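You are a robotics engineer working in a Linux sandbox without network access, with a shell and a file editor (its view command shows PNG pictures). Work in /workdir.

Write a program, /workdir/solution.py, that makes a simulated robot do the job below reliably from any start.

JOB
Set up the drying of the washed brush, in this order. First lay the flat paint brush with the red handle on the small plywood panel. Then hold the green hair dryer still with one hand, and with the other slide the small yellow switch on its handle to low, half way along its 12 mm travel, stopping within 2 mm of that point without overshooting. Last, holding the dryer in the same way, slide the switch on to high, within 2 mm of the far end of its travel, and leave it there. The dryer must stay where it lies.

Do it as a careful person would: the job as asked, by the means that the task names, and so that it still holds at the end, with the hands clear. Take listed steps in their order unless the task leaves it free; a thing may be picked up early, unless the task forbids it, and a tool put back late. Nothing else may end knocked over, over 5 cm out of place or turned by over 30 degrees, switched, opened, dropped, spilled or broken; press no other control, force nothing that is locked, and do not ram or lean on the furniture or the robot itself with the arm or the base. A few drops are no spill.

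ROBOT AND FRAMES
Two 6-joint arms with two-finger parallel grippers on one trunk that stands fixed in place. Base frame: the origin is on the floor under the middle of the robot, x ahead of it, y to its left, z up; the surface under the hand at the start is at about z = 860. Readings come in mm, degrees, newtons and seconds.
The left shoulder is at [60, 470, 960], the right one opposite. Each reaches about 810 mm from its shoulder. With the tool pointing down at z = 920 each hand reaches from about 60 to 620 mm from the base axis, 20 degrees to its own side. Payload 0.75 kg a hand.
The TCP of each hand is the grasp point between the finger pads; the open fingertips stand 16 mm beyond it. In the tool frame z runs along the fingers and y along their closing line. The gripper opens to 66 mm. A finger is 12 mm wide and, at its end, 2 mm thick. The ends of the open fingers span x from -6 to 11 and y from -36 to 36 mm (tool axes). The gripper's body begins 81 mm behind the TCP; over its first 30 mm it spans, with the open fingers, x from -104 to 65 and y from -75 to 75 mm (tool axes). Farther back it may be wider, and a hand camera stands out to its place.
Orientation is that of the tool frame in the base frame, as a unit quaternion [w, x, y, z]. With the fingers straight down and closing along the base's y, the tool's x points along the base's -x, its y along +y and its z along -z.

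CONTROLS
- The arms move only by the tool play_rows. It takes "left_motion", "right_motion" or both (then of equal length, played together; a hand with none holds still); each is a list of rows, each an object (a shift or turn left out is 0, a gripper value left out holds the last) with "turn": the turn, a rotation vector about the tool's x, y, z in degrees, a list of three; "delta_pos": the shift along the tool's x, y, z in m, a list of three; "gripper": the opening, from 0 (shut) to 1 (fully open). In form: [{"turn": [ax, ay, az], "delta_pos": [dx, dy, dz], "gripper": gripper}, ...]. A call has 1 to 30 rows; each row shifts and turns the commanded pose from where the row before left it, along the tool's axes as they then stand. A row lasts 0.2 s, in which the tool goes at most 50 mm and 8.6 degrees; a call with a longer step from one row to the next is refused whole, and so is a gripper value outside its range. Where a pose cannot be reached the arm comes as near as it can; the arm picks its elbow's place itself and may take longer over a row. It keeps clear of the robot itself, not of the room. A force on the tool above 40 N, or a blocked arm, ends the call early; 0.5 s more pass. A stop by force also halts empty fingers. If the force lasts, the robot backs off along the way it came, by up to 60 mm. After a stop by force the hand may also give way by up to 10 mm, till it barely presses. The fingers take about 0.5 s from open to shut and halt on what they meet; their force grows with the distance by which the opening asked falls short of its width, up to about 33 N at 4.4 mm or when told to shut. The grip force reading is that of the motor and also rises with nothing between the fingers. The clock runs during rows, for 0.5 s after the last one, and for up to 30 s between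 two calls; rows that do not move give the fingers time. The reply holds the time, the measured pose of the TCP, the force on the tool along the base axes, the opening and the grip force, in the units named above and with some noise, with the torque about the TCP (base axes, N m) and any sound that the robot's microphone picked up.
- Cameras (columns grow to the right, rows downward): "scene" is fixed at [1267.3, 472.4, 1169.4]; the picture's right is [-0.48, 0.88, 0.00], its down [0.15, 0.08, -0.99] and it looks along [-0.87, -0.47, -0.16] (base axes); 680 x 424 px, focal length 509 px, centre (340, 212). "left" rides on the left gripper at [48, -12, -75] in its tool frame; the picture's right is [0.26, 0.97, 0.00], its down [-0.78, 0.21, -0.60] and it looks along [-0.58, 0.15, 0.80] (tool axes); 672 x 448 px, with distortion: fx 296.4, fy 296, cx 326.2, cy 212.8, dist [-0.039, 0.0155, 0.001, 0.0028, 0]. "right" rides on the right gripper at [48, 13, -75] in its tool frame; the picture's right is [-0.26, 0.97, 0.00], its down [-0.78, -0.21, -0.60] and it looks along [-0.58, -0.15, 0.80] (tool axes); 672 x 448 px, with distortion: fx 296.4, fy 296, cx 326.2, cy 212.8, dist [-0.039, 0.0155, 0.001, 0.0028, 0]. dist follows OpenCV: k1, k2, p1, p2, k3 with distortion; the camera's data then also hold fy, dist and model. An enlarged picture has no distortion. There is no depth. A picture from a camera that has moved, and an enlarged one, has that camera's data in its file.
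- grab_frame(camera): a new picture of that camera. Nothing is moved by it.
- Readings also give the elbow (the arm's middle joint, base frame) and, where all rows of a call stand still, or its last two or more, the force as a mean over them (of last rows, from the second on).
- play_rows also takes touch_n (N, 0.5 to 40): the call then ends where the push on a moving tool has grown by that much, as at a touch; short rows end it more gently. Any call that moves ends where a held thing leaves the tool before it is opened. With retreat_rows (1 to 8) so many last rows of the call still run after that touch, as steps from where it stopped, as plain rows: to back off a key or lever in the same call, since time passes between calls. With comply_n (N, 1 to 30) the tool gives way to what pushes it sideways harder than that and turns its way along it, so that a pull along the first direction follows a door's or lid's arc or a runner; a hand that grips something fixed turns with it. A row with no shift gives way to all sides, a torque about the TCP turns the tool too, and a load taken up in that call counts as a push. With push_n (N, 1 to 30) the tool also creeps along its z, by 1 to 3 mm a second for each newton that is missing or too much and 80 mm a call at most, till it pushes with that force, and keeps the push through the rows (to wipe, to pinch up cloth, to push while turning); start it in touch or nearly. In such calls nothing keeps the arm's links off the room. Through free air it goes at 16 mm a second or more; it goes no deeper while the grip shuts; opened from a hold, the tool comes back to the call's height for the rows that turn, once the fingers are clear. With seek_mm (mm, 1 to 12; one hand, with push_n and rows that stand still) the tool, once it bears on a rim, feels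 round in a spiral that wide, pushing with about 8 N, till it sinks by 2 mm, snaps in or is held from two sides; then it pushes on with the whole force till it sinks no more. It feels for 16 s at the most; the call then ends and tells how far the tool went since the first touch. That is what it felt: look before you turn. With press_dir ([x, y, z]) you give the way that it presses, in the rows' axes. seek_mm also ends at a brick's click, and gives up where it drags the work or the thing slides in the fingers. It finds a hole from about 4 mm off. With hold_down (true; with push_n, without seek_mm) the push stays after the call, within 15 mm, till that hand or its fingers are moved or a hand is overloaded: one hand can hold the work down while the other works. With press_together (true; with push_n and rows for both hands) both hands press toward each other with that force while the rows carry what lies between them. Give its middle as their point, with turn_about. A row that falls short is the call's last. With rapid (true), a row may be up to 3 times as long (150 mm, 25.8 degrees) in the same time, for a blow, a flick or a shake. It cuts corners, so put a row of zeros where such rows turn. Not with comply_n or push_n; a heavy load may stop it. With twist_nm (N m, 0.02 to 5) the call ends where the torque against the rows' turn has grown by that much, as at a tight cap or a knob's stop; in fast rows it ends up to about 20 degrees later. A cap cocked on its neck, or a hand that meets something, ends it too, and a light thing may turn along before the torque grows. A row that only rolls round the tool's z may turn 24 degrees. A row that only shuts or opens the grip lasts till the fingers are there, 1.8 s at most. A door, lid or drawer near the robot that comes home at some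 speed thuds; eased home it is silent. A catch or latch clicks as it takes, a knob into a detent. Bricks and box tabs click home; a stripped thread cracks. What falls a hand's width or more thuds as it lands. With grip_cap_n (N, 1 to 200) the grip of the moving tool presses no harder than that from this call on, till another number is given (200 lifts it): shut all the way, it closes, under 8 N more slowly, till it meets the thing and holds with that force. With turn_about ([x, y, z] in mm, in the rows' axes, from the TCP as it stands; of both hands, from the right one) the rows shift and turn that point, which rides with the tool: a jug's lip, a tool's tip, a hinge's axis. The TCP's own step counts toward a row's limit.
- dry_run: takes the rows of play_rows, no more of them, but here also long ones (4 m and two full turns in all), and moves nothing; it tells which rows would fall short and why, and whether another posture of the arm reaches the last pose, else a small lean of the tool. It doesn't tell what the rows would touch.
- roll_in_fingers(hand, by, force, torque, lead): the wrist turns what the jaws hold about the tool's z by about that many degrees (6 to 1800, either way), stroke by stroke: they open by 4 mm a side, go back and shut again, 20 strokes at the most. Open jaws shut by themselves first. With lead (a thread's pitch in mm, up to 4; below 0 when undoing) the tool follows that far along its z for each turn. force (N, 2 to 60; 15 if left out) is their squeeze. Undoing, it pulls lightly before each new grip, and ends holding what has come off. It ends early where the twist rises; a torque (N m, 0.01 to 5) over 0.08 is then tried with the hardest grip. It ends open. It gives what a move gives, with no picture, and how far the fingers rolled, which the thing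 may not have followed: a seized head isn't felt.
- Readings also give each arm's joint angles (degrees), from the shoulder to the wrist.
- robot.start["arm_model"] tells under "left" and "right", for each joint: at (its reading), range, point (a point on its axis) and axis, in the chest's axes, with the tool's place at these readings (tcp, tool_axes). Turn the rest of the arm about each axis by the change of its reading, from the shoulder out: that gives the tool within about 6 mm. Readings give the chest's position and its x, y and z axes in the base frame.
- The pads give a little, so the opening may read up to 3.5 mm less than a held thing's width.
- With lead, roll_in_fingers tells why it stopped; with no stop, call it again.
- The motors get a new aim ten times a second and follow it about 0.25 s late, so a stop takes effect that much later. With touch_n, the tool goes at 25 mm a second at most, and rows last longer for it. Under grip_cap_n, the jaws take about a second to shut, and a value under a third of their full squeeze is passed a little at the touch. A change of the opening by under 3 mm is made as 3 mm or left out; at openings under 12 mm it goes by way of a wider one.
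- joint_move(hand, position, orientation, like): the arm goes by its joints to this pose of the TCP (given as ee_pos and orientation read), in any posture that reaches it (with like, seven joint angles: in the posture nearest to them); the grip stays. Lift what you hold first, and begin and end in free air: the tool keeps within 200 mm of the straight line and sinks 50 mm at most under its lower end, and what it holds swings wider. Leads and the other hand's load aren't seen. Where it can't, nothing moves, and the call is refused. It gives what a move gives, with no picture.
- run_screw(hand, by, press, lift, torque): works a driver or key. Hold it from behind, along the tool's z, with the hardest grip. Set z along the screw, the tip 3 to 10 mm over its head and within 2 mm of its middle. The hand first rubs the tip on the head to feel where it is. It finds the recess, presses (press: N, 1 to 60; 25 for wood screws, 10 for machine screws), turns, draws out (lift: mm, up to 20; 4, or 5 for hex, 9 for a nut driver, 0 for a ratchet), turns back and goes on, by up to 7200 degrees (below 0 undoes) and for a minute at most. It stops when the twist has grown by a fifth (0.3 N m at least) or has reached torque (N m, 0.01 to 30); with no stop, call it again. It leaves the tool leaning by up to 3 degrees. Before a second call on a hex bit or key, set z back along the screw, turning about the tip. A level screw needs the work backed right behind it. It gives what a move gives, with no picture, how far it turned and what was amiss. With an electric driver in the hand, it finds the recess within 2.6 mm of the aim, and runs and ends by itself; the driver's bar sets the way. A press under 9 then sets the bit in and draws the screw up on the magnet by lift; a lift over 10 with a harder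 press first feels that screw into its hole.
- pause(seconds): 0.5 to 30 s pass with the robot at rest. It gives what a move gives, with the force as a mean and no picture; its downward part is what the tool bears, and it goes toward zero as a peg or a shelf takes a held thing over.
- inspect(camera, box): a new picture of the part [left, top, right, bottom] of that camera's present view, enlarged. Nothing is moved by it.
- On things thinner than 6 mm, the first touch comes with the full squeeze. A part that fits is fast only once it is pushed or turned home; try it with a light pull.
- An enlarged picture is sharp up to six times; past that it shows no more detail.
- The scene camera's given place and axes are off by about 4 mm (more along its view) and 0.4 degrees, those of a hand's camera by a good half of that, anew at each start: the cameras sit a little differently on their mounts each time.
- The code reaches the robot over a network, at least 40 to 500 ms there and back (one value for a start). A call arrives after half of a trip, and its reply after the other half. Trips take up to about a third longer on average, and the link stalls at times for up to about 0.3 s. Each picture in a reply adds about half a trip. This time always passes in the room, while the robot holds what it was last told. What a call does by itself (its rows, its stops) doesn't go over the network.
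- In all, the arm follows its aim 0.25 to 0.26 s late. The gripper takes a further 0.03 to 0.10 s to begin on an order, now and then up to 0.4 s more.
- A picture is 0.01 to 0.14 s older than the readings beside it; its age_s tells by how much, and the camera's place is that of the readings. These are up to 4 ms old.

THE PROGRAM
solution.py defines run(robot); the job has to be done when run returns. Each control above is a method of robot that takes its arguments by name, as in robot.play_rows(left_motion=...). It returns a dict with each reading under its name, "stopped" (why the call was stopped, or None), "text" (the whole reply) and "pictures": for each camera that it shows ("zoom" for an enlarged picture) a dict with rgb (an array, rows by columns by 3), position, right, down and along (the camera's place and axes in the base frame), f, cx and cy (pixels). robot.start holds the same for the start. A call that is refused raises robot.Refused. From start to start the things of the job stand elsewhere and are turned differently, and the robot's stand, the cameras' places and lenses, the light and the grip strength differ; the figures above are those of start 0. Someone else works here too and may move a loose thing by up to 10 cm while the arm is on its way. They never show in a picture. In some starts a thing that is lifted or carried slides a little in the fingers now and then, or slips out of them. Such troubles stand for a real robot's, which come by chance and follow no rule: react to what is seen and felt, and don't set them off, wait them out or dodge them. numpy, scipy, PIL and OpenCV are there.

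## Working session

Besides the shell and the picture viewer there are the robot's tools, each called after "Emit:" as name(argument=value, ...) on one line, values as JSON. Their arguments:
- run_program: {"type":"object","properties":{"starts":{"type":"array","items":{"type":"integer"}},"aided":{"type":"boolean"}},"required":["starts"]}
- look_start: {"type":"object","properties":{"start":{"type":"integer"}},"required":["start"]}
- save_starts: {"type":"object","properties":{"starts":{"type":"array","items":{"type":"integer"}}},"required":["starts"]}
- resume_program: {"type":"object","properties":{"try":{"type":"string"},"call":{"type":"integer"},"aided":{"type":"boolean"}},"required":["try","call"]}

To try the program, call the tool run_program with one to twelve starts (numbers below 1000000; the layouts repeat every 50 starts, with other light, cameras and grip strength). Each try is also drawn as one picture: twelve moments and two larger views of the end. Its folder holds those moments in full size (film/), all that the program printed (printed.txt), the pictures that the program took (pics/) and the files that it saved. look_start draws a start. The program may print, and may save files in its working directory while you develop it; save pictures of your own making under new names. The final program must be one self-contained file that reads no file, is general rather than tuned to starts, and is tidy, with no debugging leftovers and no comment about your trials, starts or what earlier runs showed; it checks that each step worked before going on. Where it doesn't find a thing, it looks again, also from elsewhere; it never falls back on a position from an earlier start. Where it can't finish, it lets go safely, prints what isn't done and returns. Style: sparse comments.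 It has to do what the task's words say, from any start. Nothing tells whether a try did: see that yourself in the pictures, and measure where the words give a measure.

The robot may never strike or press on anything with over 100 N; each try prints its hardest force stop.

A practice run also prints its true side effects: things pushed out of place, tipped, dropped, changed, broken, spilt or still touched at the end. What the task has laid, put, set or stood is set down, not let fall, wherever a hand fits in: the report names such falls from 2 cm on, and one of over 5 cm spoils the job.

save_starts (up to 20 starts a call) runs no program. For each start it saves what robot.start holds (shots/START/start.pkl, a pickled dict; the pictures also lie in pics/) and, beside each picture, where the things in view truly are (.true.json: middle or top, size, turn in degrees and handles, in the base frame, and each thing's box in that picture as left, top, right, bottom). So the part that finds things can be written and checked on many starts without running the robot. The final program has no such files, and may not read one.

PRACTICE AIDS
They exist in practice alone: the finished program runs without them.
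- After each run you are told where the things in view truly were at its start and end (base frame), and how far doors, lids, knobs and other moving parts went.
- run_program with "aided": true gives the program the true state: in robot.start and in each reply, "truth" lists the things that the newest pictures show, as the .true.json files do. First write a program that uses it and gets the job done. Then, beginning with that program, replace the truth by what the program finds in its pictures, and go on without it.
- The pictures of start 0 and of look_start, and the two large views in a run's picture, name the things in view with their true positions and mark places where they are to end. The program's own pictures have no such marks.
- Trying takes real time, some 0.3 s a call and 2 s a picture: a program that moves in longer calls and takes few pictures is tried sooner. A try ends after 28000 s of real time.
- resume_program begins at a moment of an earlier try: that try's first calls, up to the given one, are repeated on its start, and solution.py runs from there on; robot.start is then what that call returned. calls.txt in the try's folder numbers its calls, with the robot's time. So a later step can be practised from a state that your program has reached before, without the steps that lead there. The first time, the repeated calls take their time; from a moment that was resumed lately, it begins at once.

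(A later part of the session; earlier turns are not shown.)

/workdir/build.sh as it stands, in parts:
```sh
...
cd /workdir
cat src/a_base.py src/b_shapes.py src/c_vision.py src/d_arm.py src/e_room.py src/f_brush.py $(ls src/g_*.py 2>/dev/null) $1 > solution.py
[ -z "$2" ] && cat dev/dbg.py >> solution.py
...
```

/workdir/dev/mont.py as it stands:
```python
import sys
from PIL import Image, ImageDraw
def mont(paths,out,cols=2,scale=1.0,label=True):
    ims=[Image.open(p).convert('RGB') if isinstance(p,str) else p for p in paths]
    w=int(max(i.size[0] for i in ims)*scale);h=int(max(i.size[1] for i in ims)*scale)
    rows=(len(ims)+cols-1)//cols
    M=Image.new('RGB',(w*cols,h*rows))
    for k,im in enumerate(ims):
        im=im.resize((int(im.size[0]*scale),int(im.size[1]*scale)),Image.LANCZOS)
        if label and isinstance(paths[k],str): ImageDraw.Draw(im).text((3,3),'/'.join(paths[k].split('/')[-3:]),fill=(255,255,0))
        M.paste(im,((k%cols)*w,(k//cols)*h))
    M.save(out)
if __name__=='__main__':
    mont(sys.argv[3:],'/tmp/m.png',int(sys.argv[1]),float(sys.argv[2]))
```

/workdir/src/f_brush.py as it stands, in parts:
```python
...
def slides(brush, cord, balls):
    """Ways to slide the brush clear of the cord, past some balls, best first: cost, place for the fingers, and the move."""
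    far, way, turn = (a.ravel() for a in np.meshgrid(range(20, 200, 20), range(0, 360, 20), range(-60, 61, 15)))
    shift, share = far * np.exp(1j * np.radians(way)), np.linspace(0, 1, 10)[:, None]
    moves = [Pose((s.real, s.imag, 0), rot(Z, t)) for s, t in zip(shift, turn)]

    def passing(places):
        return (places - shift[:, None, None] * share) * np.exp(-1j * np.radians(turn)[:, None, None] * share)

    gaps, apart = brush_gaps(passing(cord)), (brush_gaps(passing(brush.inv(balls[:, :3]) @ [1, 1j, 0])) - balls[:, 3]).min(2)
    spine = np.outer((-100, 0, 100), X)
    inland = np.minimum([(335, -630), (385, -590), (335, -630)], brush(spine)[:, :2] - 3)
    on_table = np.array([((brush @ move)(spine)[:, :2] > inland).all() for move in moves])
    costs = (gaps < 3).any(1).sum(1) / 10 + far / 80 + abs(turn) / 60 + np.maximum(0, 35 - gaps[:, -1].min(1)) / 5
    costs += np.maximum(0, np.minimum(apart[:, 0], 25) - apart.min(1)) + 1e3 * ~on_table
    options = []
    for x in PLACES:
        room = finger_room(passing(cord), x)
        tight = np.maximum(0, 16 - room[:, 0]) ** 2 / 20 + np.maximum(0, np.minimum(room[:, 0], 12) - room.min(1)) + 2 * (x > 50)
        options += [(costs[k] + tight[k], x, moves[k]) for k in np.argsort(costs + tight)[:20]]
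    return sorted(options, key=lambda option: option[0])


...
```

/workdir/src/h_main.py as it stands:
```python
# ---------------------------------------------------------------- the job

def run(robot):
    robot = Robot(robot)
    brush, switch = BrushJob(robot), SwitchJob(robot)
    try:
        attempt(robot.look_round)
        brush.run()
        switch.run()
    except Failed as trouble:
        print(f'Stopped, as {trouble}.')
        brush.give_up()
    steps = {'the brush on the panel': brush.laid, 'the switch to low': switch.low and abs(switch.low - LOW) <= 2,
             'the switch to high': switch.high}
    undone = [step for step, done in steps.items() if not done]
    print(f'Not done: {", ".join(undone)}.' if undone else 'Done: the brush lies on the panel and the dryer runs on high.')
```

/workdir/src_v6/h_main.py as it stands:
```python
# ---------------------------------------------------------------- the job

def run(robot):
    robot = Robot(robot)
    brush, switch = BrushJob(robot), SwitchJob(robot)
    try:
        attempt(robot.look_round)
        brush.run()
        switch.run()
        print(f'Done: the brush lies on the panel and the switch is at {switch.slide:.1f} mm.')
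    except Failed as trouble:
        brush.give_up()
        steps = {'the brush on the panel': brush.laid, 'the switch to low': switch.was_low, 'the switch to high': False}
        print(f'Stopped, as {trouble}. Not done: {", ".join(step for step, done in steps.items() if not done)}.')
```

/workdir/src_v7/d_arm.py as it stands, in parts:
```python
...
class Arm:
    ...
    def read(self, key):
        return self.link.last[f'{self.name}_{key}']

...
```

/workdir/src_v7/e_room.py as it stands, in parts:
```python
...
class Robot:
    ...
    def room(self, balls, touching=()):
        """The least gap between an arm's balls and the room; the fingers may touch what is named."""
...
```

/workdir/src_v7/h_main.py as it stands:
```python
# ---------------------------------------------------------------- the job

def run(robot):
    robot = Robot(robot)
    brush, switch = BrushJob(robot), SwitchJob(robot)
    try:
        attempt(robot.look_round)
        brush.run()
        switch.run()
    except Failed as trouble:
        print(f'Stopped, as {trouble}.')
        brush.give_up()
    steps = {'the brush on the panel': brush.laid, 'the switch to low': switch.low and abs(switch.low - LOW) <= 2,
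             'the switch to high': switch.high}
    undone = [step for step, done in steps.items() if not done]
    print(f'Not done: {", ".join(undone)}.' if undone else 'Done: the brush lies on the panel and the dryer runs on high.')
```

View /tmp/c0.png

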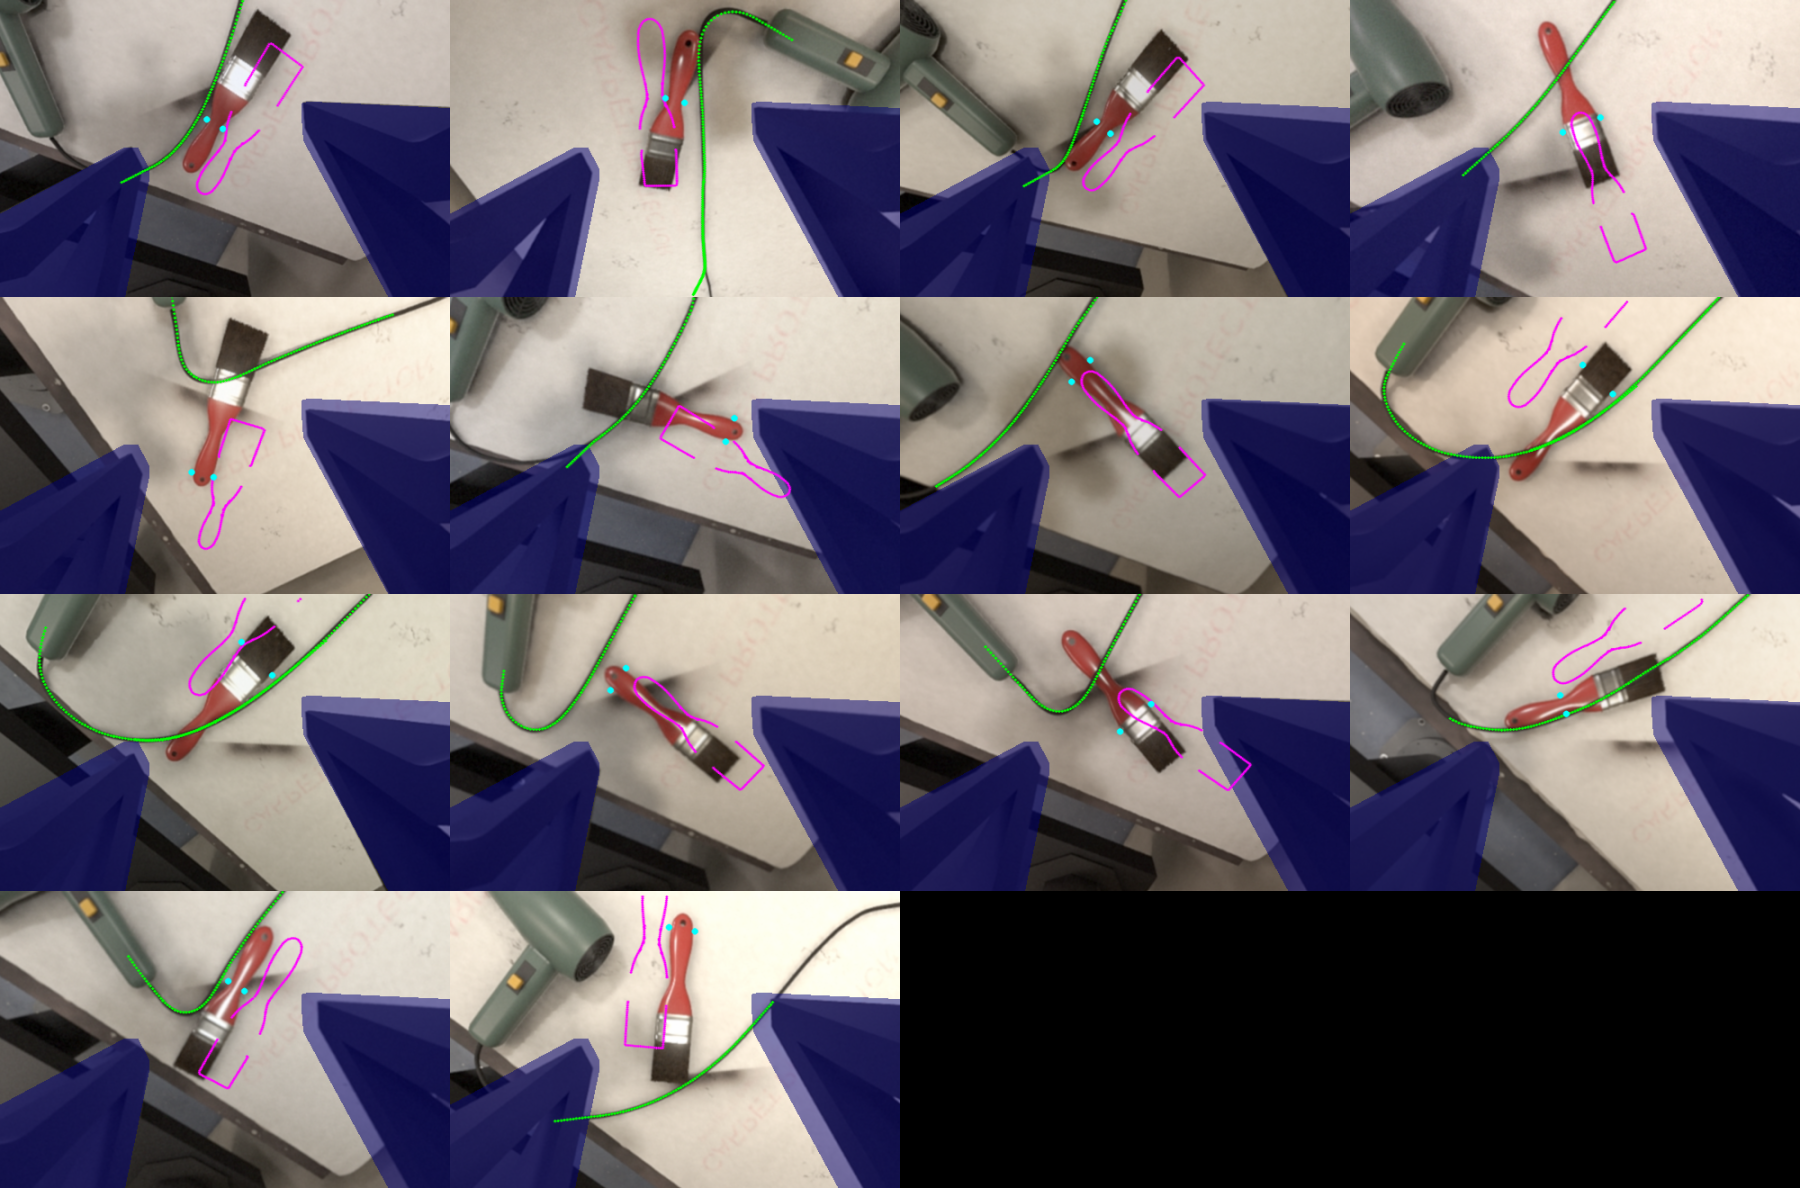

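Emit:
run_program(starts=[30,32,18,4,7,9,2,34], aided=true)

```text
start 30: the program ran to its end; ended at 110 s after 93 calls; force stops 0; side effects: flat brush is still touched; picture: runs/034_start30/film.png
truly, at the start (base frame, mm): paint brush middle [440.0, -395.0, 868.0], turned -113.0 degrees; plywood painting panel middle [458.0, 185.0, 869.0], turned 99.0 degrees; hair dryer middle [420.0, -136.0, 888.0], turned -27.0 degrees; hair dryer switch middle [447.0, -168.0, 914.0], slid to -0.0 (shut 0.0, open 12.0); hair dryer impeller middle [498.0, -103.0, 906.0], turned to -0.1 degrees (shut 0.0, open 360.0)
truly, at the end (base frame, mm): paint brush middle [436.0, -496.0, 975.0], turned -97.0 degrees; plywood painting panel middle [458.0, 185.0, 869.0], turned 99.0 degrees; hair dryer middle [421.0, -137.0, 888.0], turned -26.0 degrees; hair dryer switch middle [448.0, -168.0, 914.0], slid to -0.0 (shut 0.0, open 12.0); hair dryer impeller middle [498.0, -102.0, 906.0], turned to -0.2 degrees (shut 0.0, open 360.0)
truly, parts that move: hair dryer switch slides from 0 (shut) to 12 (open) mm: -0 at the start, -0 to -0 on the way, -0 at the end; hair dryer impeller turns from 0 (shut) to 360 (open) degrees: -0.1 at the start, -0.2 to -0.1 on the way, -0.2 at the end
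g-11 | g-13 | x26/66 | slid | g32 | g32 | x-76/49 | right handle

start 32: the program ran to its end; ended at 168 s after 129 calls; force stops 0; side effects: flat brush is still touched; picture: runs/034_start32/film.png
truly, at the start (base frame, mm): paint brush middle [480.0, -203.0, 868.0], turned -25.0 degrees; plywood painting panel middle [517.0, 354.0, 869.0], turned 76.0 degrees; hair dryer middle [479.0, -20.0, 891.0], turned -90.0 degrees
truly, at the end (base frame, mm): paint brush middle [559.0, -162.0, 970.0], turned -9.0 degrees; plywood painting panel middle [517.0, 354.0, 869.0], turned 76.0 degrees; hair dryer middle [478.0, -22.0, 891.0], turned -88.0 degrees; hair dryer switch middle [464.0, -64.0, 911.0], slid to -0.0 (shut 0.0, open 12.0); black spray can middle [685.0, 550.0, 943.0], turned -80.0 degrees
truly, parts that move: hair dryer switch slides from 0 (shut) to 12 (open) mm: -0 at the start, -0 to -0 on the way, -0 at the end; hair dryer impeller turns from 0 (shut) to 360 (open) degrees: -1.5 at the start, -1.7 to -1.5 on the way, -1.7 at the end
g-25 | g-15 | g-6 | x-30/24 | slid | g10 | g5 | g3 | x-60/39 | slid | g27 | g25 | g22 | x-76/50 | right handle

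start 18: the program ran to its end; ended at 124 s after 96 calls; force stops 0; side effects: flat brush is still touched; picture: runs/034_start18/film.png
truly, at the start (base frame, mm): paint brush middle [454.0, -220.0, 868.0], turned 5.0 degrees; plywood painting panel middle [423.0, 321.0, 869.0], turned -178.0 degrees; hair dryer middle [433.0, 14.0, 888.0], turned -87.0 degrees
truly, at the end (base frame, mm): paint brush middle [504.0, -172.0, 968.0], turned -10.0 degrees; plywood painting panel middle [423.0, 321.0, 869.0], turned -178.0 degrees; hair dryer middle [433.0, 14.0, 888.0], turned -87.0 degrees; hair dryer switch middle [420.0, -25.0, 914.0], slid to -0.0 (shut 0.0, open 12.0); hair dryer impeller middle [502.0, -36.0, 906.0], turned to -1.7 degrees (shut 0.0, open 360.0); hair dryer cord middle [787.0, -385.0, 870.0]
truly, parts that move: hair dryer switch slides from 0 (shut) to 12 (open) mm: -0 at the start, -0 to -0 on the way, -0 at the end; hair dryer impeller turns from 0 (shut) to 360 (open) degrees: -1.7 at the start, -1.7 to -1.7 on the way, -1.7 at the end
g-12 | g-14 | g-15 | x70/60 | slid | g38 | x-76/49 | right handle

start 4: the program ran to its end; ended at 117 s after 104 calls; force stops 0; side effects: flat brush is still touched; picture: runs/034_start4/film.png
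truly, at the start (base frame, mm): paint brush middle [561.0, -303.0, 868.0], turned -126.0 degrees; plywood painting panel middle [435.0, 290.0, 869.0], turned 161.0 degrees; hair dryer middle [441.0, -46.0, 888.0], turned -118.0 degrees; hair dryer switch middle [409.0, -72.0, 913.0], slid to -0.0 (shut 0.0, open 12.0)
truly, at the end (base frame, mm): paint brush middle [502.0, -405.0, 986.0], turned -125.0 degrees; plywood painting panel middle [435.0, 290.0, 869.0], turned 161.0 degrees; hair dryer middle [441.0, -46.0, 888.0], turned -118.0 degrees; hair dryer switch middle [409.0, -72.0, 914.0], slid to -0.0 (shut 0.0, open 12.0); hair dryer cord middle [768.0, -387.0, 868.0]; spray can cap middle [635.0, 550.0, 1034.0], turned -80.0 degrees; black spray can middle [635.0, 550.0, 943.0], turned -80.0 degrees
truly, parts that move: hair dryer switch slides from 0 (shut) to 12 (open) mm: -0 at the start, -0 to -0 on the way, -0 at the end; hair dryer impeller turns from 0 (shut) to 360 (open) degrees: -1.7 at the start, -1.7 to -1.7 on the way, -1.7 at the end
g-11 | g-10 | x26/66 | slid | g25 | g25 | x-76/50 | right handle

start 7: the program ran to its end; ended at 132 s after 87 calls; force stops 0; side effects: flat brush is still touched; picture: runs/034_start7/film.png
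truly, at the start (base frame, mm): paint brush middle [454.0, -329.0, 868.0], turned 47.0 degrees; plywood painting panel middle [409.0, 250.0, 869.0], turned -118.0 degrees; hair dryer middle [444.0, -83.0, 888.0], turned -19.0 degrees; hair dryer impeller middle [516.0, -38.0, 906.0], turned to -0.5 degrees (shut 0.0, open 360.0)
truly, at the end (base frame, mm): paint brush middle [397.0, -433.0, 985.0], turned 62.0 degrees; plywood painting panel middle [409.0, 250.0, 869.0], turned -118.0 degrees; hair dryer middle [444.0, -83.0, 888.0], turned -19.0 degrees; hair dryer switch middle [476.0, -110.0, 914.0], slid to -0.0 (shut 0.0, open 12.0); spray can cap middle [635.0, 550.0, 1034.0], turned -80.0 degrees; black spray can middle [635.0, 550.0, 943.0], turned -80.0 degrees
truly, parts that move: hair dryer impeller turns from 0 (shut) to 360 (open) degrees: -0.5 at the start, -0.5 to -0.5 on the way, -0.5 at the end; hair dryer switch slides from 0 (shut) to 12 (open) mm: -0 at the start, -0 to -0 on the way, -0 at the end
g-25 | x-92/49 | slid | x-76/50 | right handle

start 9: the program ran to its end; ended at 106 s after 86 calls; force stops 0; side effects: flat brush is still touched; picture: runs/034_start9/film.png
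truly, at the start (base frame, mm): paint brush middle [482.0, -402.0, 868.0], turned 95.0 degrees; plywood painting panel middle [478.0, 160.0, 869.0], turned -30.0 degrees; hair dryer middle [517.0, -128.0, 888.0], turned -109.0 degrees; hair dryer switch middle [490.0, -159.0, 913.0], slid to -0.0 (shut 0.0, open 12.0)
truly, at the end (base frame, mm): paint brush middle [491.0, -520.0, 971.0], turned 96.0 degrees; plywood painting panel middle [478.0, 160.0, 869.0], turned -30.0 degrees; hair dryer middle [517.0, -128.0, 888.0], turned -109.0 degrees; hair dryer switch middle [490.0, -159.0, 914.0], slid to -0.0 (shut 0.0, open 12.0); hair dryer cord middle [820.0, -498.0, 868.0]
truly, parts that move: hair dryer switch slides from 0 (shut) to 12 (open) mm: -0 at the start, -0 to -0 on the way, -0 at the end; hair dryer impeller turns from 0 (shut) to 360 (open) degrees: -0.8 at the start, -0.8 to -0.8 on the way, -0.8 at the end
g-25 | x-92/49 | slid | g30 | x-76/51 | right handle

start 2: the program ran to its end; ended at 145 s after 95 calls; force stops 0; side effects: flat brush is still touched; picture: runs/034_start2/film.png
truly, at the start (base frame, mm): paint brush middle [502.0, -392.0, 868.0], turned -6.0 degrees; plywood painting panel middle [477.0, 322.0, 869.0], turned -26.0 degrees; hair dryer middle [437.0, -105.0, 888.0], turned -60.0 degrees; hair dryer switch middle [443.0, -147.0, 913.0], slid to -0.0 (shut 0.0, open 12.0); hair dryer impeller middle [521.0, -120.0, 905.0], turned to -0.3 degrees (shut 0.0, open 360.0)
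truly, at the end (base frame, mm): paint brush middle [512.0, -430.0, 981.0], turned -7.0 degrees; plywood painting panel middle [477.0, 322.0, 869.0], turned -26.0 degrees; hair dryer middle [437.0, -105.0, 888.0], turned -60.0 degrees; hair dryer switch middle [443.0, -147.0, 913.0], slid to -0.0 (shut 0.0, open 12.0); hair dryer impeller middle [521.0, -120.0, 905.0], turned to -0.3 degrees (shut 0.0, open 360.0)
truly, parts that move: hair dryer switch slides from 0 (shut) to 12 (open) mm: -0 at the start, -0 to -0 on the way, -0 at the end; hair dryer impeller turns from 0 (shut) to 360 (open) degrees: -0.3 at the start, -0.3 to -0.3 on the way, -0.3 at the end
g3 | g1 | g-2 | x-30/30 | slid | g35 | x-76/50 | right handle

start 34: the program ran to its end; ended at 106 s after 97 calls; force stops 0; side effects: flat brush is still touched; picture: runs/034_start34/film.png
truly, at the start (base frame, mm): paint brush middle [411.0, -312.0, 868.0], turned -173.0 degrees; plywood painting panel middle [471.0, 211.0, 869.0], turned 80.0 degrees; hair dryer middle [379.0, -100.0, 888.0], turned -24.0 degrees; hair dryer switch middle [408.0, -130.0, 914.0], slid to -0.0 (shut 0.0, open 12.0); hair dryer impeller middle [455.0, -62.0, 906.0], turned to 0.3 degrees (shut 0.0, open 360.0)
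truly, at the end (base frame, mm): paint brush middle [407.0, -350.0, 977.0], turned -172.0 degrees; plywood painting panel middle [471.0, 211.0, 869.0], turned 80.0 degrees; hair dryer middle [379.0, -100.0, 888.0], turned -24.0 degrees; hair dryer switch middle [408.0, -130.0, 914.0], slid to -0.0 (shut 0.0, open 12.0); hair dryer impeller middle [455.0, -62.0, 906.0], turned to 0.3 degrees (shut 0.0, open 360.0); spray can cap middle [635.0, 550.0, 1034.0], turned -80.0 degrees; black spray can middle [635.0, 550.0, 943.0], turned -80.0 degrees
truly, parts that move: hair dryer switch slides from 0 (shut) to 12 (open) mm: -0 at the start, -0 to -0 on the way, -0 at the end; hair dryer impeller turns from 0 (shut) to 360 (open) degrees: 0.3 at the start, 0.3 to 0.3 on the way, 0.3 at the end
g3 | g1 | g1 | x-30/28 | slid | g38 | x-76/50 | right handle
```

```bash
cd /workdir; grep -E "cord gap|straddle|lower|jaws|slides|slide_clear|settle" runs/034_start32/dbg.txt | cut -c1-220; python3 dev/mont.py 5 0.56 runs/034_start32/f*_cord.jpg runs/034_start32/s_*.jpg runs/034_start18/f*_cord.jpg runs/034_start18/s_01*.jpg
```

```text
  f008 cord gap -25.1 {-92: -3, -76: -2, -60: 1, -44: 3, -30: 3, 26: -17, 36: -15, 46: -18, 70: -17}
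  slides [(np.float64(16.3), -30, array([92., 77.]), 15), (np.float64(16.3), -30, array([30., 52.]), 15), (np.float64(16.6), -30, array([123., 103.]), 30)]
  straddle -30 [ 0.4 -0.  -0.9]
 settle c16-16 0.0s right miss [-0.5  1.4  1.5  0.4  0.2  0.4] lag [ 0.5 -1.5 -1.5]
 settle c17-19 0.0s right miss [ 0.2 -0.2 -2.3  0.3  0.  -0.3] lag [ 0.6 -1.1  0.5]
  f011 cord gap -15.4 {-92: -2, -76: -2, -60: 0, -44: 2, -30: 4, 26: -14, 36: -14, 46: -14, 70: -11}
 jaws c21-22 0.0s right (np.float64(23.661538461538463),) w 24.2 F 0.0
 settle c22-24 0.0s right miss [-0.4 -0.1 -0.2 -0.5  0.2  0.1] lag [-0.1 -2.1 -1.2]
 lower c24-36 0.0s right True tip [ 453.1 -190.5  864.7] F [-0.8, 3.0, 15.6]
  f012 cord gap -5.9 {-92: -1, -76: 0, -60: 2, -44: 6, -30: 8, 26: -6, 36: -6, 46: -5, 70: 13}
 jaws c38-39 0.0s right (0,) w 21.8 F 33.1
 lower c43-51 0.0s right True tip [ 494.9 -165.1  864.6] F [1.3, 3.7, 11.6]
 jaws c52-53 0.0s right (35.8,) w 35.9 F 0.0
 jaws c56-57 0.0s right (66.0,) w 65.9 F 0.0
 slide_clear c14-57 1.6s (None, True)
  f015 cord gap 9.8 {-92: 8, -76: 10, -60: 14, -44: 19, -30: 22, 26: 9, 36: 10, 46: 10, 70: 11}
  slides [(np.float64(2.5), -44, array([38., 14.]), 0), (np.float64(2.5), -30, array([38., 14.]), 0), (np.float64(2.7), -60, array([38., 14.]), 0)]
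  straddle -60 [ 0.4 -0.  -0.9]
 settle c61-61 0.0s right miss [ 0.5  2.  -0.9  0.7  0.3  0.1] lag [-0.5 -2.1  0.8]
 settle c62-64 0.0s right miss [-0.2  0.5 -2.7  0.   0.1 -0.3] lag [ 0.1 -1.7  0.3]
  f018 cord gap 4.7 {-92: 9, -76: 11, -60: 14, -44: 18, -30: 20, 26: 5, 36: 5, 46: 9, 70: 45}
 jaws c66-67 0.0s right (np.float64(39.504138192408945),) w 39.8 F 0.0
 settle c67-69 0.0s right miss [1.1 0.3 1.  0.2 0.2 0.1] lag [-3.3 -3.2 -5.3]
 lower c69-80 0.0s right True tip [ 465.8 -162.3  865.9] F [-1.9, -1.0, 11.0]
  f019 cord gap 2.7 {-92: 8, -76: 9, -60: 12, -44: 16, -30: 18, 26: 3, 36: 3, 46: 18, 70: 54}
 jaws c82-83 0.0s right (0,) w 28.1 F 33.3
 lower c87-94 0.0s right True tip [ 500.6 -154.3  865.5] F [2.1, 2.9, 9.4]
 jaws c95-96 0.0s right (42.1,) w 41.7 F 0.1
 jaws c99-100 0.0s right (66.0,) w 65.9 F 0.0
 slide_clear c60-100 3.6s (None, True)
  f022 cord gap 26.5 {-92: 24, -76: 26, -60: 29, -44: 34, -30: 36, 26: 25, 36: 26, 46: 27, 70: 28}
  straddle -76 [ 0.3 -0.  -1. ]
 settle c104-104 0.0s right miss [-0.8  1.   0.7  0.8  0.3 -0.2] lag [ 0.8 -1.  -0.7]
 settle c105-107 0.0s right miss [ 1.1 -0.7 -2.1  0.2  0.1 -0.1] lag [-0.1  0.1  1. ]
  f025 cord gap 24.6 {-92: 21, -76: 23, -60: 26, -44: 31, -30: 33, 26: 28, 36: 30, 46: 35, 70: 71}
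 jaws c109-110 0.0s right (np.float64(50.30927835051546),) w 49.9 F 0.0
 settle c110-111 0.0s right miss [-0.1 -0.6 -0.  -0.2  0.2 -0. ] lag [ 0.3 -0.6 -1.4]
 lower c111-120 0.0s right True tip [ 483.2 -151.2  864.9] F [7.7, 7.4, 11.0]
  f026 cord gap 22.1 {-92: 20, -76: 22, -60: 26, -44: 30, -30: 32, 26: 21, 36: 36, 46: 51, 70: 87}
 jaws c122-123 0.0s right (0,) w 30.0 F 32.2
```

View /tmp/m.png

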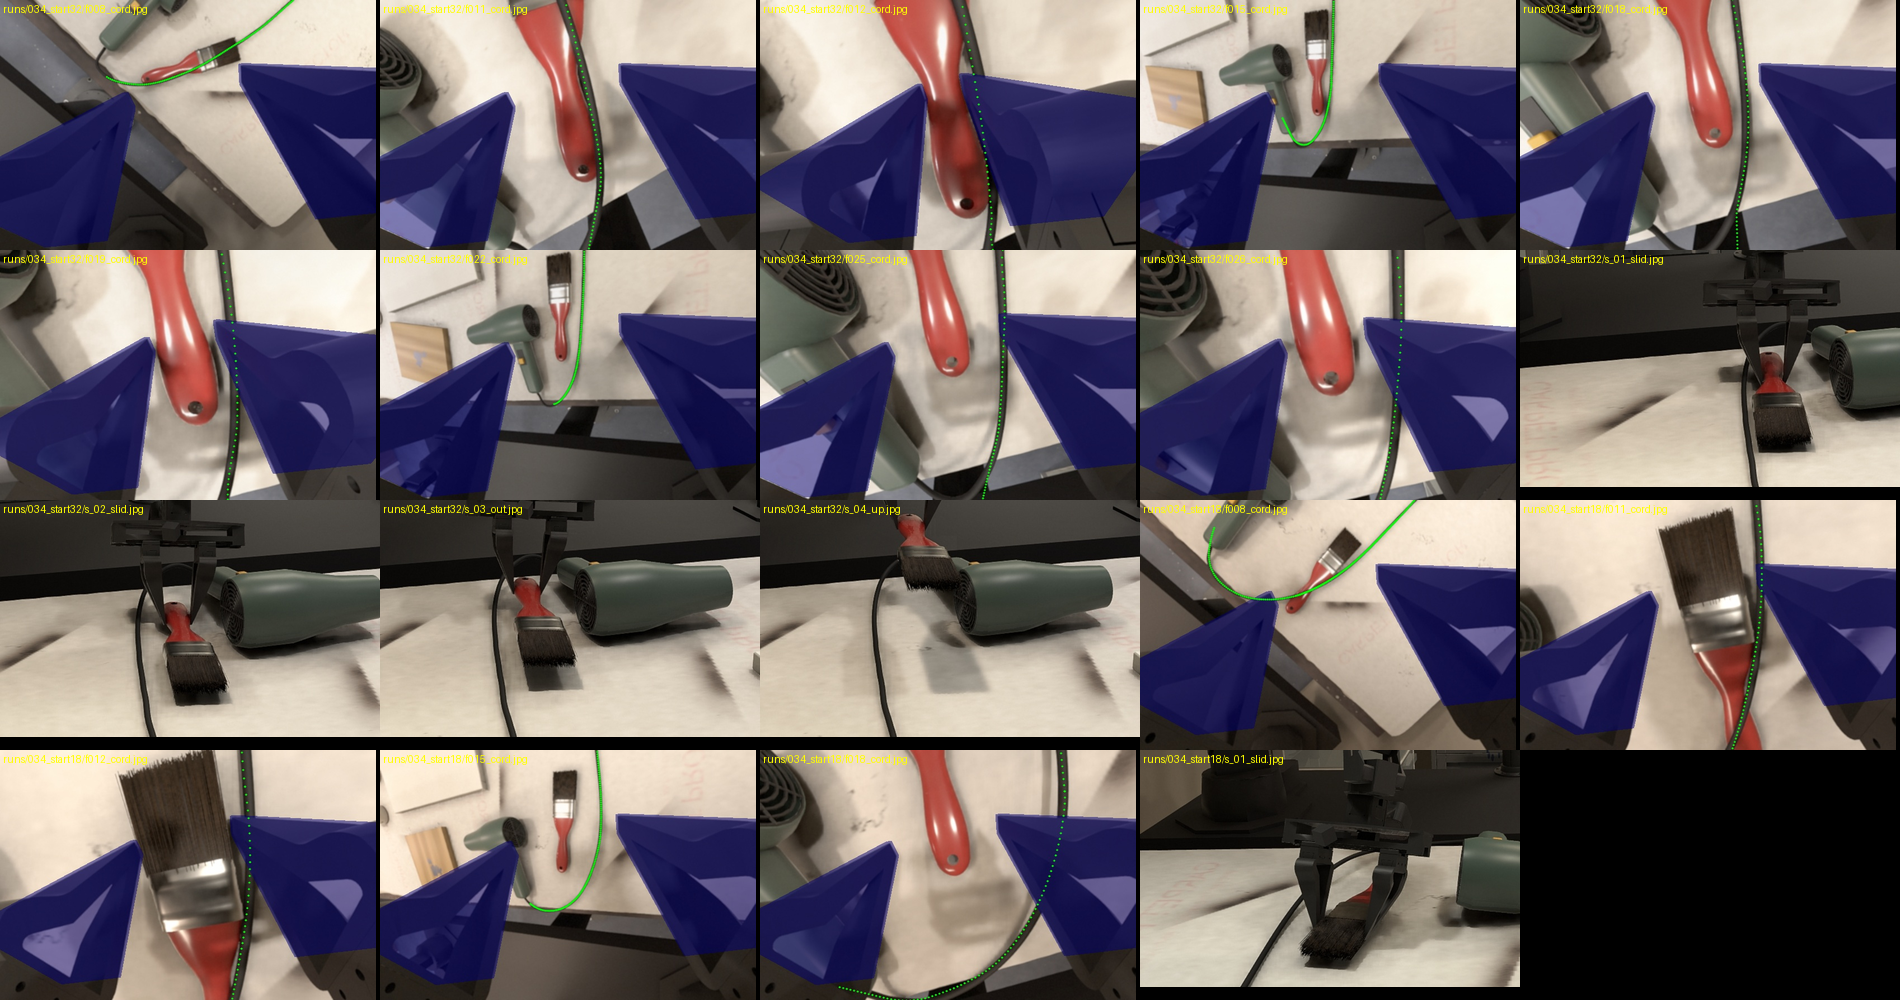

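```bash
cd /workdir; python3 - <<'E'
p='src/f_brush.py'; s=open(p).read()
s=s.replace('''        tight = np.maximum(0, 16 - room[:, 0]) ** 2 / 20 + np.maximum(0, np.minimum(room[:, 0], 12) - room.min(1)) + 2 * (x > 50)
''','''        tight = np.maximum(0, 24 - room[0, 0]) ** 3 / 1000 + np.maximum(0, min(room[0, 0], 12) - room.min(1)) + 2 * (x > 50)
''')
open(p,'w').write(s)
E
cp -r src src_v8; ./build.sh src/h_main.py
```

```text
1609 solution.py
```

Emit:
run_program(starts=[80,82,132,3,14,37,81,88,83,68,57,182], aided=true)

```text
start 80: the program ran to its end; ended at 341 s after 221 calls; force stops 0; side effects: none; picture: runs/035_start80/film.png
truly, at the start (base frame, mm): paint brush middle [440.0, -395.0, 868.0], turned -113.0 degrees; plywood painting panel middle [458.0, 185.0, 869.0], turned 99.0 degrees; hair dryer middle [420.0, -136.0, 888.0], turned -27.0 degrees; hair dryer switch middle [447.0, -168.0, 914.0], slid to -0.0 (shut 0.0, open 12.0)
truly, at the end (base frame, mm): paint brush middle [457.0, 185.0, 886.0], turned 99.0 degrees; plywood painting panel middle [456.0, 185.0, 869.0], turned 99.0 degrees; hair dryer middle [422.0, -138.0, 888.0], turned -27.0 degrees; hair dryer switch middle [455.0, -159.0, 915.0], slid to 12.0 (shut 0.0, open 12.0); webbing spray can middle [597.0, 672.0, 929.0], turned -53.0 degrees
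truly, parts that move: hair dryer switch slides from 0 (shut) to 12 (open) mm: -0 at the start, -0 to 12 on the way, 12 at the end; spray nozzle slides from 0 (shut) to 3 (open) mm: -0 at the start, -0 to -0 on the way, -0 at the end
g-11 | g-13 | x26/66 | slid | g28 | g30 | x-76/50 | right handle | left ferrule | laid c142 | hold left 54/57 | (4.4) | (5.7) | s=5.7/5.7 | c196 The switch rests at 5.7 mm. | s=12.0/12.0 | c211 The switch rests at 12.0 mm. | c221 Done: the brush lies on the panel and the dryer runs on high.

start 82: the program ran to its end; ended at 301 s after 194 calls; force stops 0; side effects: none; picture: runs/035_start82/film.png
truly, at the start (base frame, mm): paint brush middle [480.0, -203.0, 868.0], turned -25.0 degrees; plywood painting panel middle [517.0, 354.0, 869.0], turned 76.0 degrees; hair dryer middle [479.0, -20.0, 891.0], turned -90.0 degrees; hair dryer switch middle [463.0, -62.0, 910.0], slid to -0.0 (shut 0.0, open 12.0)
truly, at the end (base frame, mm): paint brush middle [511.0, 354.0, 886.0], turned -102.0 degrees; plywood painting panel middle [517.0, 354.0, 869.0], turned 76.0 degrees; hair dryer middle [478.0, -22.0, 891.0], turned -89.0 degrees; hair dryer switch middle [476.0, -64.0, 912.0], slid to 12.0 (shut 0.0, open 12.0); spray can cap middle [685.0, 550.0, 1034.0], turned -80.0 degrees; black spray can middle [685.0, 550.0, 943.0], turned -80.0 degrees
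truly, parts that move: hair dryer switch slides from 0 (shut) to 12 (open) mm: -0 at the start, -0 to 12 on the way, 12 at the end; hair dryer impeller turns from 0 (shut) to 360 (open) degrees: -1.5 at the start, -1.5 to -1.5 on the way, -1.5 at the end
g-25 | g-17 | x-30/24 | slid | g26 | g28 | x-76/50 | right handle | left ferrule | laid c125 | hold left 54/57 | (5.8) | s=5.9/5.9 | c170 The switch rests at 5.9 mm. | s=12.0/12.0 | c185 The switch rests at 11.9 mm. | c194 Done: the brush lies on the panel and the dryer runs on high.

start 132: the program ran to its end; ended at 332 s after 228 calls; force stops 0; side effects: none; picture: runs/035_start132/film.png
truly, at the start (base frame, mm): paint brush middle [480.0, -203.0, 868.0], turned -25.0 degrees; plywood painting panel middle [517.0, 354.0, 869.0], turned 76.0 degrees; hair dryer middle [479.0, -20.0, 891.0], turned -90.0 degrees; hair dryer switch middle [463.0, -62.0, 910.0], slid to -0.0 (shut 0.0, open 12.0)
truly, at the end (base frame, mm): paint brush middle [511.0, 354.0, 886.0], turned -102.0 degrees; plywood painting panel middle [519.0, 354.0, 869.0], turned 76.0 degrees; hair dryer middle [480.0, -22.0, 891.0], turned -90.0 degrees; hair dryer switch middle [477.0, -64.0, 912.0], slid to 12.0 (shut 0.0, open 12.0); spray can cap middle [685.0, 550.0, 1034.0], turned -80.0 degrees
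truly, parts that move: hair dryer switch slides from 0 (shut) to 12 (open) mm: -0 at the start, -0 to 12 on the way, 12 at the end; hair dryer impeller turns from 0 (shut) to 360 (open) degrees: -1.5 at the start, -1.5 to -1.5 on the way, -1.5 at the end
g-25 | g-16 | x-30/24 | slid | g26 | g28 | x-76/49 | right handle | left ferrule | laid c141 | hold left 54/57 | (4.2) | (5.5) | s=5.6/5.6 | c201 The switch rests at 5.6 mm. | s=11.9/12.0 | c219 The switch rests at 11.9 mm. | c228 Done: the brush lies on the panel and the dryer runs on high.

start 3: the program ran to its end; ended at 273 s after 206 calls; force stops 0; side effects: none; picture: runs/035_start3/film.png
truly, at the start (base frame, mm): paint brush middle [499.0, -448.0, 868.0], turned -24.0 degrees; plywood painting panel middle [427.0, 259.0, 869.0], turned 122.0 degrees; hair dryer middle [427.0, -207.0, 890.0], turned -34.0 degrees; hair dryer switch middle [451.0, -241.0, 915.0], slid to -0.0 (shut 0.0, open 12.0); hair dryer impeller middle [509.0, -182.0, 906.0], turned to -1.2 degrees (shut 0.0, open 360.0)
truly, at the end (base frame, mm): paint brush middle [437.0, 261.0, 886.0], turned 123.0 degrees; plywood painting panel middle [428.0, 260.0, 869.0], turned 122.0 degrees; hair dryer middle [432.0, -206.0, 889.0], turned -34.0 degrees; hair dryer switch middle [462.0, -230.0, 917.0], slid to 12.0 (shut 0.0, open 12.0); black spray can middle [635.0, 450.0, 943.0], turned -80.0 degrees; webbing spray can middle [597.0, 622.0, 929.0], turned -53.0 degrees; hair dryer impeller middle [513.0, -181.0, 906.0], turned to 358068.1 degrees (shut 0.0, open 360.0)
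truly, parts that move: hair dryer switch slides from 0 (shut) to 12 (open) mm: -0 at the start, -0 to 12 on the way, 12 at the end; hair dryer impeller turns from 0 (shut) to 360 (open) degrees: -1.2 at the start, -1.3 to 358068 on the way, 358068 at the end
g-0 | g2 | g-3 | x36/65 | slid | g35 | g34 | x-76/50 | right handle | left ferrule | laid c133 | hold left 54/56 | (4.9) | (6.7) | s=6.7/6.7 | c180 The switch rests at 6.7 mm. | s=11.9/12.0 | c195 The switch rests at 11.9 mm. | c206 Done: the brush lies on the panel and the dryer runs on high.

start 14: the program ran to its end; ended at 337 s after 231 calls; force stops 0; side effects: none; picture: runs/035_start14/film.png
truly, at the start (base frame, mm): paint brush middle [511.0, -387.0, 868.0], turned -109.0 degrees; plywood painting panel middle [452.0, 176.0, 869.0], turned 174.0 degrees; hair dryer middle [408.0, -69.0, 891.0], turned -115.0 degrees; hair dryer switch middle [377.0, -101.0, 910.0], slid to -0.0 (shut 0.0, open 12.0)
truly, at the end (base frame, mm): paint brush middle [448.0, 185.0, 886.0], turned 176.0 degrees; plywood painting panel middle [452.0, 178.0, 869.0], turned 174.0 degrees; hair dryer middle [411.0, -69.0, 891.0], turned -115.0 degrees; hair dryer switch middle [390.0, -106.0, 912.0], slid to 12.0 (shut 0.0, open 12.0)
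truly, parts that move: hair dryer switch slides from 0 (shut) to 12 (open) mm: -0 at the start, -0 to 12 on the way, 12 at the end
g-1 | g-3 | g-5 | x-76/50 | slid | g26 | g24 | x-76/50 | right handle | left ferrule | laid c143 | hold left 54/55 | (4.3) | (5.2) | s=5.1/5.1 | c204 The switch rests at 5.1 mm. | s=12.0/12.0 | c222 The switch rests at 12.1 mm. | c231 Done: the brush lies on the panel and the dryer runs on high.

start 37: the program ran to its end; ended at 298 s after 195 calls; force stops 0; side effects: none; picture: runs/035_start37/film.png
truly, at the start (base frame, mm): paint brush middle [499.0, -262.0, 868.0], turned -145.0 degrees; plywood painting panel middle [392.0, 225.0, 869.0], turned 1.0 degrees; hair dryer middle [407.0, -67.0, 891.0], turned -92.0 degrees; hair dryer switch middle [390.0, -108.0, 910.0], slid to -0.0 (shut 0.0, open 12.0)
truly, at the end (base frame, mm): paint brush middle [392.0, 222.0, 886.0], turned -166.0 degrees; plywood painting panel middle [393.0, 224.0, 869.0], turned 1.0 degrees; hair dryer middle [410.0, -67.0, 891.0], turned -92.0 degrees; hair dryer switch middle [405.0, -108.0, 912.0], slid to 12.0 (shut 0.0, open 12.0); hair dryer impeller middle [473.0, -125.0, 900.0], turned to 344099.8 degrees (shut 0.0, open 360.0)
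truly, parts that move: hair dryer switch slides from 0 (shut) to 12 (open) mm: -0 at the start, -0 to 12 on the way, 12 at the end; hair dryer impeller turns from 0 (shut) to 360 (open) degrees: -1.6 at the start, -1.6 to 344100 on the way, 344100 at the end
g1 | g0 | x26/66 | slid | g36 | g37 | x36/64 | right ferrule | left handle | laid c123 | hold left 54/56 | (5.0) | s=5.1/5.1 | c168 The switch rests at 5.1 mm. | s=12.0/12.0 | c186 The switch rests at 12.0 mm. | c195 Done: the brush lies on the panel and the dryer runs on high.

start 81: the program ran to its end; ended at 248 s after 172 calls; force stops 0; side effects: none; picture: runs/035_start81/film.png
truly, at the start (base frame, mm): paint brush middle [474.0, -302.0, 868.0], turned -15.0 degrees; plywood painting panel middle [439.0, 121.0, 869.0], turned -96.0 degrees; hair dryer middle [429.0, -120.0, 891.0], turned -90.0 degrees; hair dryer switch middle [413.0, -162.0, 910.0], slid to -0.0 (shut 0.0, open 12.0)
truly, at the end (base frame, mm): paint brush middle [444.0, 118.0, 886.0], turned 86.0 degrees; plywood painting panel middle [439.0, 121.0, 869.0], turned -97.0 degrees; hair dryer middle [431.0, -119.0, 891.0], turned -91.0 degrees; hair dryer switch middle [427.0, -161.0, 912.0], slid to 12.0 (shut 0.0, open 12.0); hair dryer impeller middle [496.0, -176.0, 900.0], turned to 328763.7 degrees (shut 0.0, open 360.0)
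truly, parts that move: hair dryer switch slides from 0 (shut) to 12 (open) mm: -0 at the start, -0 to 12 on the way, 12 at the end; hair dryer impeller turns from 0 (shut) to 360 (open) degrees: -1.7 at the start, -1.7 to 328764 on the way, 328764 at the end
x-76/50 | right handle | left ferrule | laid c88 | hold left 54/57 | (4.6) | (5.6) | s=5.6/5.6 | c145 The switch rests at 5.6 mm. | s=12.1/12.0 | c163 The switch rests at 12.1 mm. | c172 Done: the brush lies on the panel and the dryer runs on high.

start 88: the program ran to its end; ended at 215 s after 158 calls; force stops 0; side effects: none; picture: runs/035_start88/film.png
truly, at the start (base frame, mm): paint brush middle [560.0, -386.0, 868.0], turned 136.0 degrees; plywood painting panel middle [472.0, 314.0, 869.0], turned 78.0 degrees; hair dryer middle [527.0, -103.0, 891.0], turned 46.0 degrees; hair dryer switch middle [567.0, -83.0, 911.0], slid to -0.0 (shut 0.0, open 12.0); hair dryer impeller middle [518.0, -17.0, 900.0], turned to -1.6 degrees (shut 0.0, open 360.0)
truly, at the end (base frame, mm): paint brush middle [472.0, 307.0, 886.0], turned 76.0 degrees; plywood painting panel middle [472.0, 314.0, 869.0], turned 78.0 degrees; hair dryer middle [528.0, -102.0, 891.0], turned 47.0 degrees; hair dryer switch middle [559.0, -73.0, 912.0], slid to 12.0 (shut 0.0, open 12.0); spray can cap middle [685.0, 500.0, 1034.0], turned -80.0 degrees
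truly, parts that move: hair dryer switch slides from 0 (shut) to 12 (open) mm: -0 at the start, -0 to 12 on the way, 12 at the end; hair dryer impeller turns from 0 (shut) to 360 (open) degrees: -1.6 at the start, -1.6 to 245748 on the way, 245748 at the end
x36/66 | right ferrule | left handle | laid c84 | hold left 54/56 | (5.3) | s=5.3/5.4 | c135 The switch rests at 5.3 mm. | s=12.0/12.0 | c149 The switch rests at 12.0 mm. | c158 Done: the brush lies on the panel and the dryer runs on high.

start 83: the program ran to its end; ended at 227 s after 175 calls; force stops 0; side effects: none; picture: runs/035_start83/film.png
truly, at the start (base frame, mm): paint brush middle [414.0, -395.0, 868.0], turned -144.0 degrees; plywood painting panel middle [468.0, 340.0, 869.0], turned 178.0 degrees; hair dryer middle [458.0, -108.0, 891.0], turned -114.0 degrees; hair dryer switch middle [426.0, -140.0, 910.0], slid to -0.0 (shut 0.0, open 12.0)
truly, at the end (base frame, mm): paint brush middle [467.0, 343.0, 886.0], turned 155.0 degrees; plywood painting panel middle [468.0, 340.0, 869.0], turned 178.0 degrees; hair dryer middle [455.0, -110.0, 891.0], turned -113.0 degrees; hair dryer switch middle [436.0, -147.0, 912.0], slid to 12.0 (shut 0.0, open 12.0)
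truly, parts that move: hair dryer switch slides from 0 (shut) to 12 (open) mm: -0 at the start, -0 to 12 on the way, 12 at the end; hair dryer impeller turns from 0 (shut) to 360 (open) degrees: -0.4 at the start, -0.4 to -0.4 on the way, -0.4 at the end
x-76/50 | right handle | left ferrule | laid c85 | hold left 54/57 | (4.5) | (5.9) | s=5.8/5.8 | c148 The switch rests at 5.8 mm. | s=12.0/12.0 | c166 The switch rests at 12.1 mm. | c175 Done: the brush lies on the panel and the dryer runs on high.

start 68: the program ran to its end; ended at 359 s after 205 calls; force stops 0; side effects: none; picture: runs/035_start68/film.png
truly, at the start (base frame, mm): paint brush middle [454.0, -220.0, 868.0], turned 5.0 degrees; plywood painting panel middle [423.0, 321.0, 869.0], turned -178.0 degrees; hair dryer middle [433.0, 14.0, 888.0], turned -87.0 degrees; hair dryer switch middle [420.0, -25.0, 913.0], slid to -0.0 (shut 0.0, open 12.0)
truly, at the end (base frame, mm): paint brush middle [424.0, 324.0, 886.0], turned 4.0 degrees; plywood painting panel middle [423.0, 321.0, 869.0], turned -178.0 degrees; hair dryer middle [434.0, 13.0, 888.0], turned -86.0 degrees; hair dryer switch middle [433.0, -25.0, 915.0], slid to 12.0 (shut 0.0, open 12.0)
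truly, parts that move: hair dryer switch slides from 0 (shut) to 12 (open) mm: -0 at the start, -0 to 12 on the way, 12 at the end; hair dryer impeller turns from 0 (shut) to 360 (open) degrees: -1.7 at the start, -1.7 to -1.7 on the way, -1.7 at the end
g-13 | g-13 | g-15 | x70/60 | slid | g32 | g34 | x-76/50 | right handle | left ferrule | laid c125 | hold left 54/55 | (3.8) | (5.2) | s=5.1/5.1 | c178 The switch rests at 5.1 mm. | s=12.0/12.0 | c196 The switch rests at 11.9 mm. | c205 Done: the brush lies on the panel and the dryer runs on high.

start 57: the program ran to its end; ended at 293 s after 222 calls; force stops 0; side effects: none; picture: runs/035_start57/film.png
truly, at the start (base frame, mm): paint brush middle [454.0, -329.0, 868.0], turned 47.0 degrees; plywood painting panel middle [409.0, 250.0, 869.0], turned -118.0 degrees; hair dryer middle [444.0, -83.0, 888.0], turned -19.0 degrees; hair dryer switch middle [475.0, -110.0, 914.0], slid to -0.0 (shut 0.0, open 12.0); hair dryer impeller middle [516.0, -38.0, 906.0], turned to -0.5 degrees (shut 0.0, open 360.0)
truly, at the end (base frame, mm): paint brush middle [408.0, 259.0, 886.0], turned 66.0 degrees; plywood painting panel middle [407.0, 251.0, 869.0], turned -118.0 degrees; hair dryer middle [449.0, -84.0, 888.0], turned -17.0 degrees; hair dryer switch middle [485.0, -98.0, 915.0], slid to 12.0 (shut 0.0, open 12.0)
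truly, parts that move: hair dryer switch slides from 0 (shut) to 12 (open) mm: -0 at the start, -0 to 12 on the way, 12 at the end; hair dryer impeller turns from 0 (shut) to 360 (open) degrees: -0.5 at the start, -0.5 to 236101 on the way, 236101 at the end; spray nozzle slides from 0 (shut) to 3 (open) mm: -0 at the start, -0 to -0 on the way, -0 at the end
g-25 | x-92/49 | slid | x-76/50 | right handle | c85    [stopped] 85 stopped in row 6 (right hand): the held thing left the tool; the commanded pose is now the | c85 Brush: the right arm was stopped: stopped in row 6 (right hand): the held thing left the tool; the commanded pose is now the measured one. | x-76/50 | right handle | left ferrule | laid c150 | hold left 54/56 | (4.5) | (5.6) | s=5.6/5.6 | c199 The switch rests at 5.6 mm. | s=12.0/12.0 | c213 The switch rests at 11.9 mm. | c222 Done: the brush lies on the panel and the dryer runs on high.

start 182: the program ran to its end; ended at 275 s after 200 calls; force stops 0; side effects: none; picture: runs/035_start182/film.png
truly, at the start (base frame, mm): paint brush middle [480.0, -203.0, 868.0], turned -25.0 degrees; plywood painting panel middle [517.0, 354.0, 869.0], turned 76.0 degrees; hair dryer middle [479.0, -20.0, 891.0], turned -90.0 degrees; hair dryer switch middle [463.0, -62.0, 910.0], slid to -0.0 (shut 0.0, open 12.0)
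truly, at the end (base frame, mm): paint brush middle [512.0, 354.0, 886.0], turned -102.0 degrees; plywood painting panel middle [518.0, 354.0, 869.0], turned 76.0 degrees; hair dryer middle [480.0, -21.0, 891.0], turned -88.0 degrees; hair dryer switch middle [478.0, -63.0, 912.0], slid to 12.0 (shut 0.0, open 12.0); black spray can middle [685.0, 550.0, 943.0], turned -80.0 degrees
truly, parts that move: hair dryer switch slides from 0 (shut) to 12 (open) mm: -0 at the start, -0 to 12 on the way, 12 at the end; hair dryer impeller turns from 0 (shut) to 360 (open) degrees: -1.5 at the start, -1.6 to -1.5 on the way, -1.6 at the end
g-25 | g-16 | x-30/25 | slid | g24 | g26 | g26 | x-76/50 | right handle | left ferrule | laid c118 | hold left 54/56 | (5.1) | s=5.3/5.1 | c170 The switch rests at 5.3 mm. | s=12.1/12.0 | c190 The switch rests at 12.2 mm. | c200 Done: the brush lies on the panel and the dryer runs on high.
```

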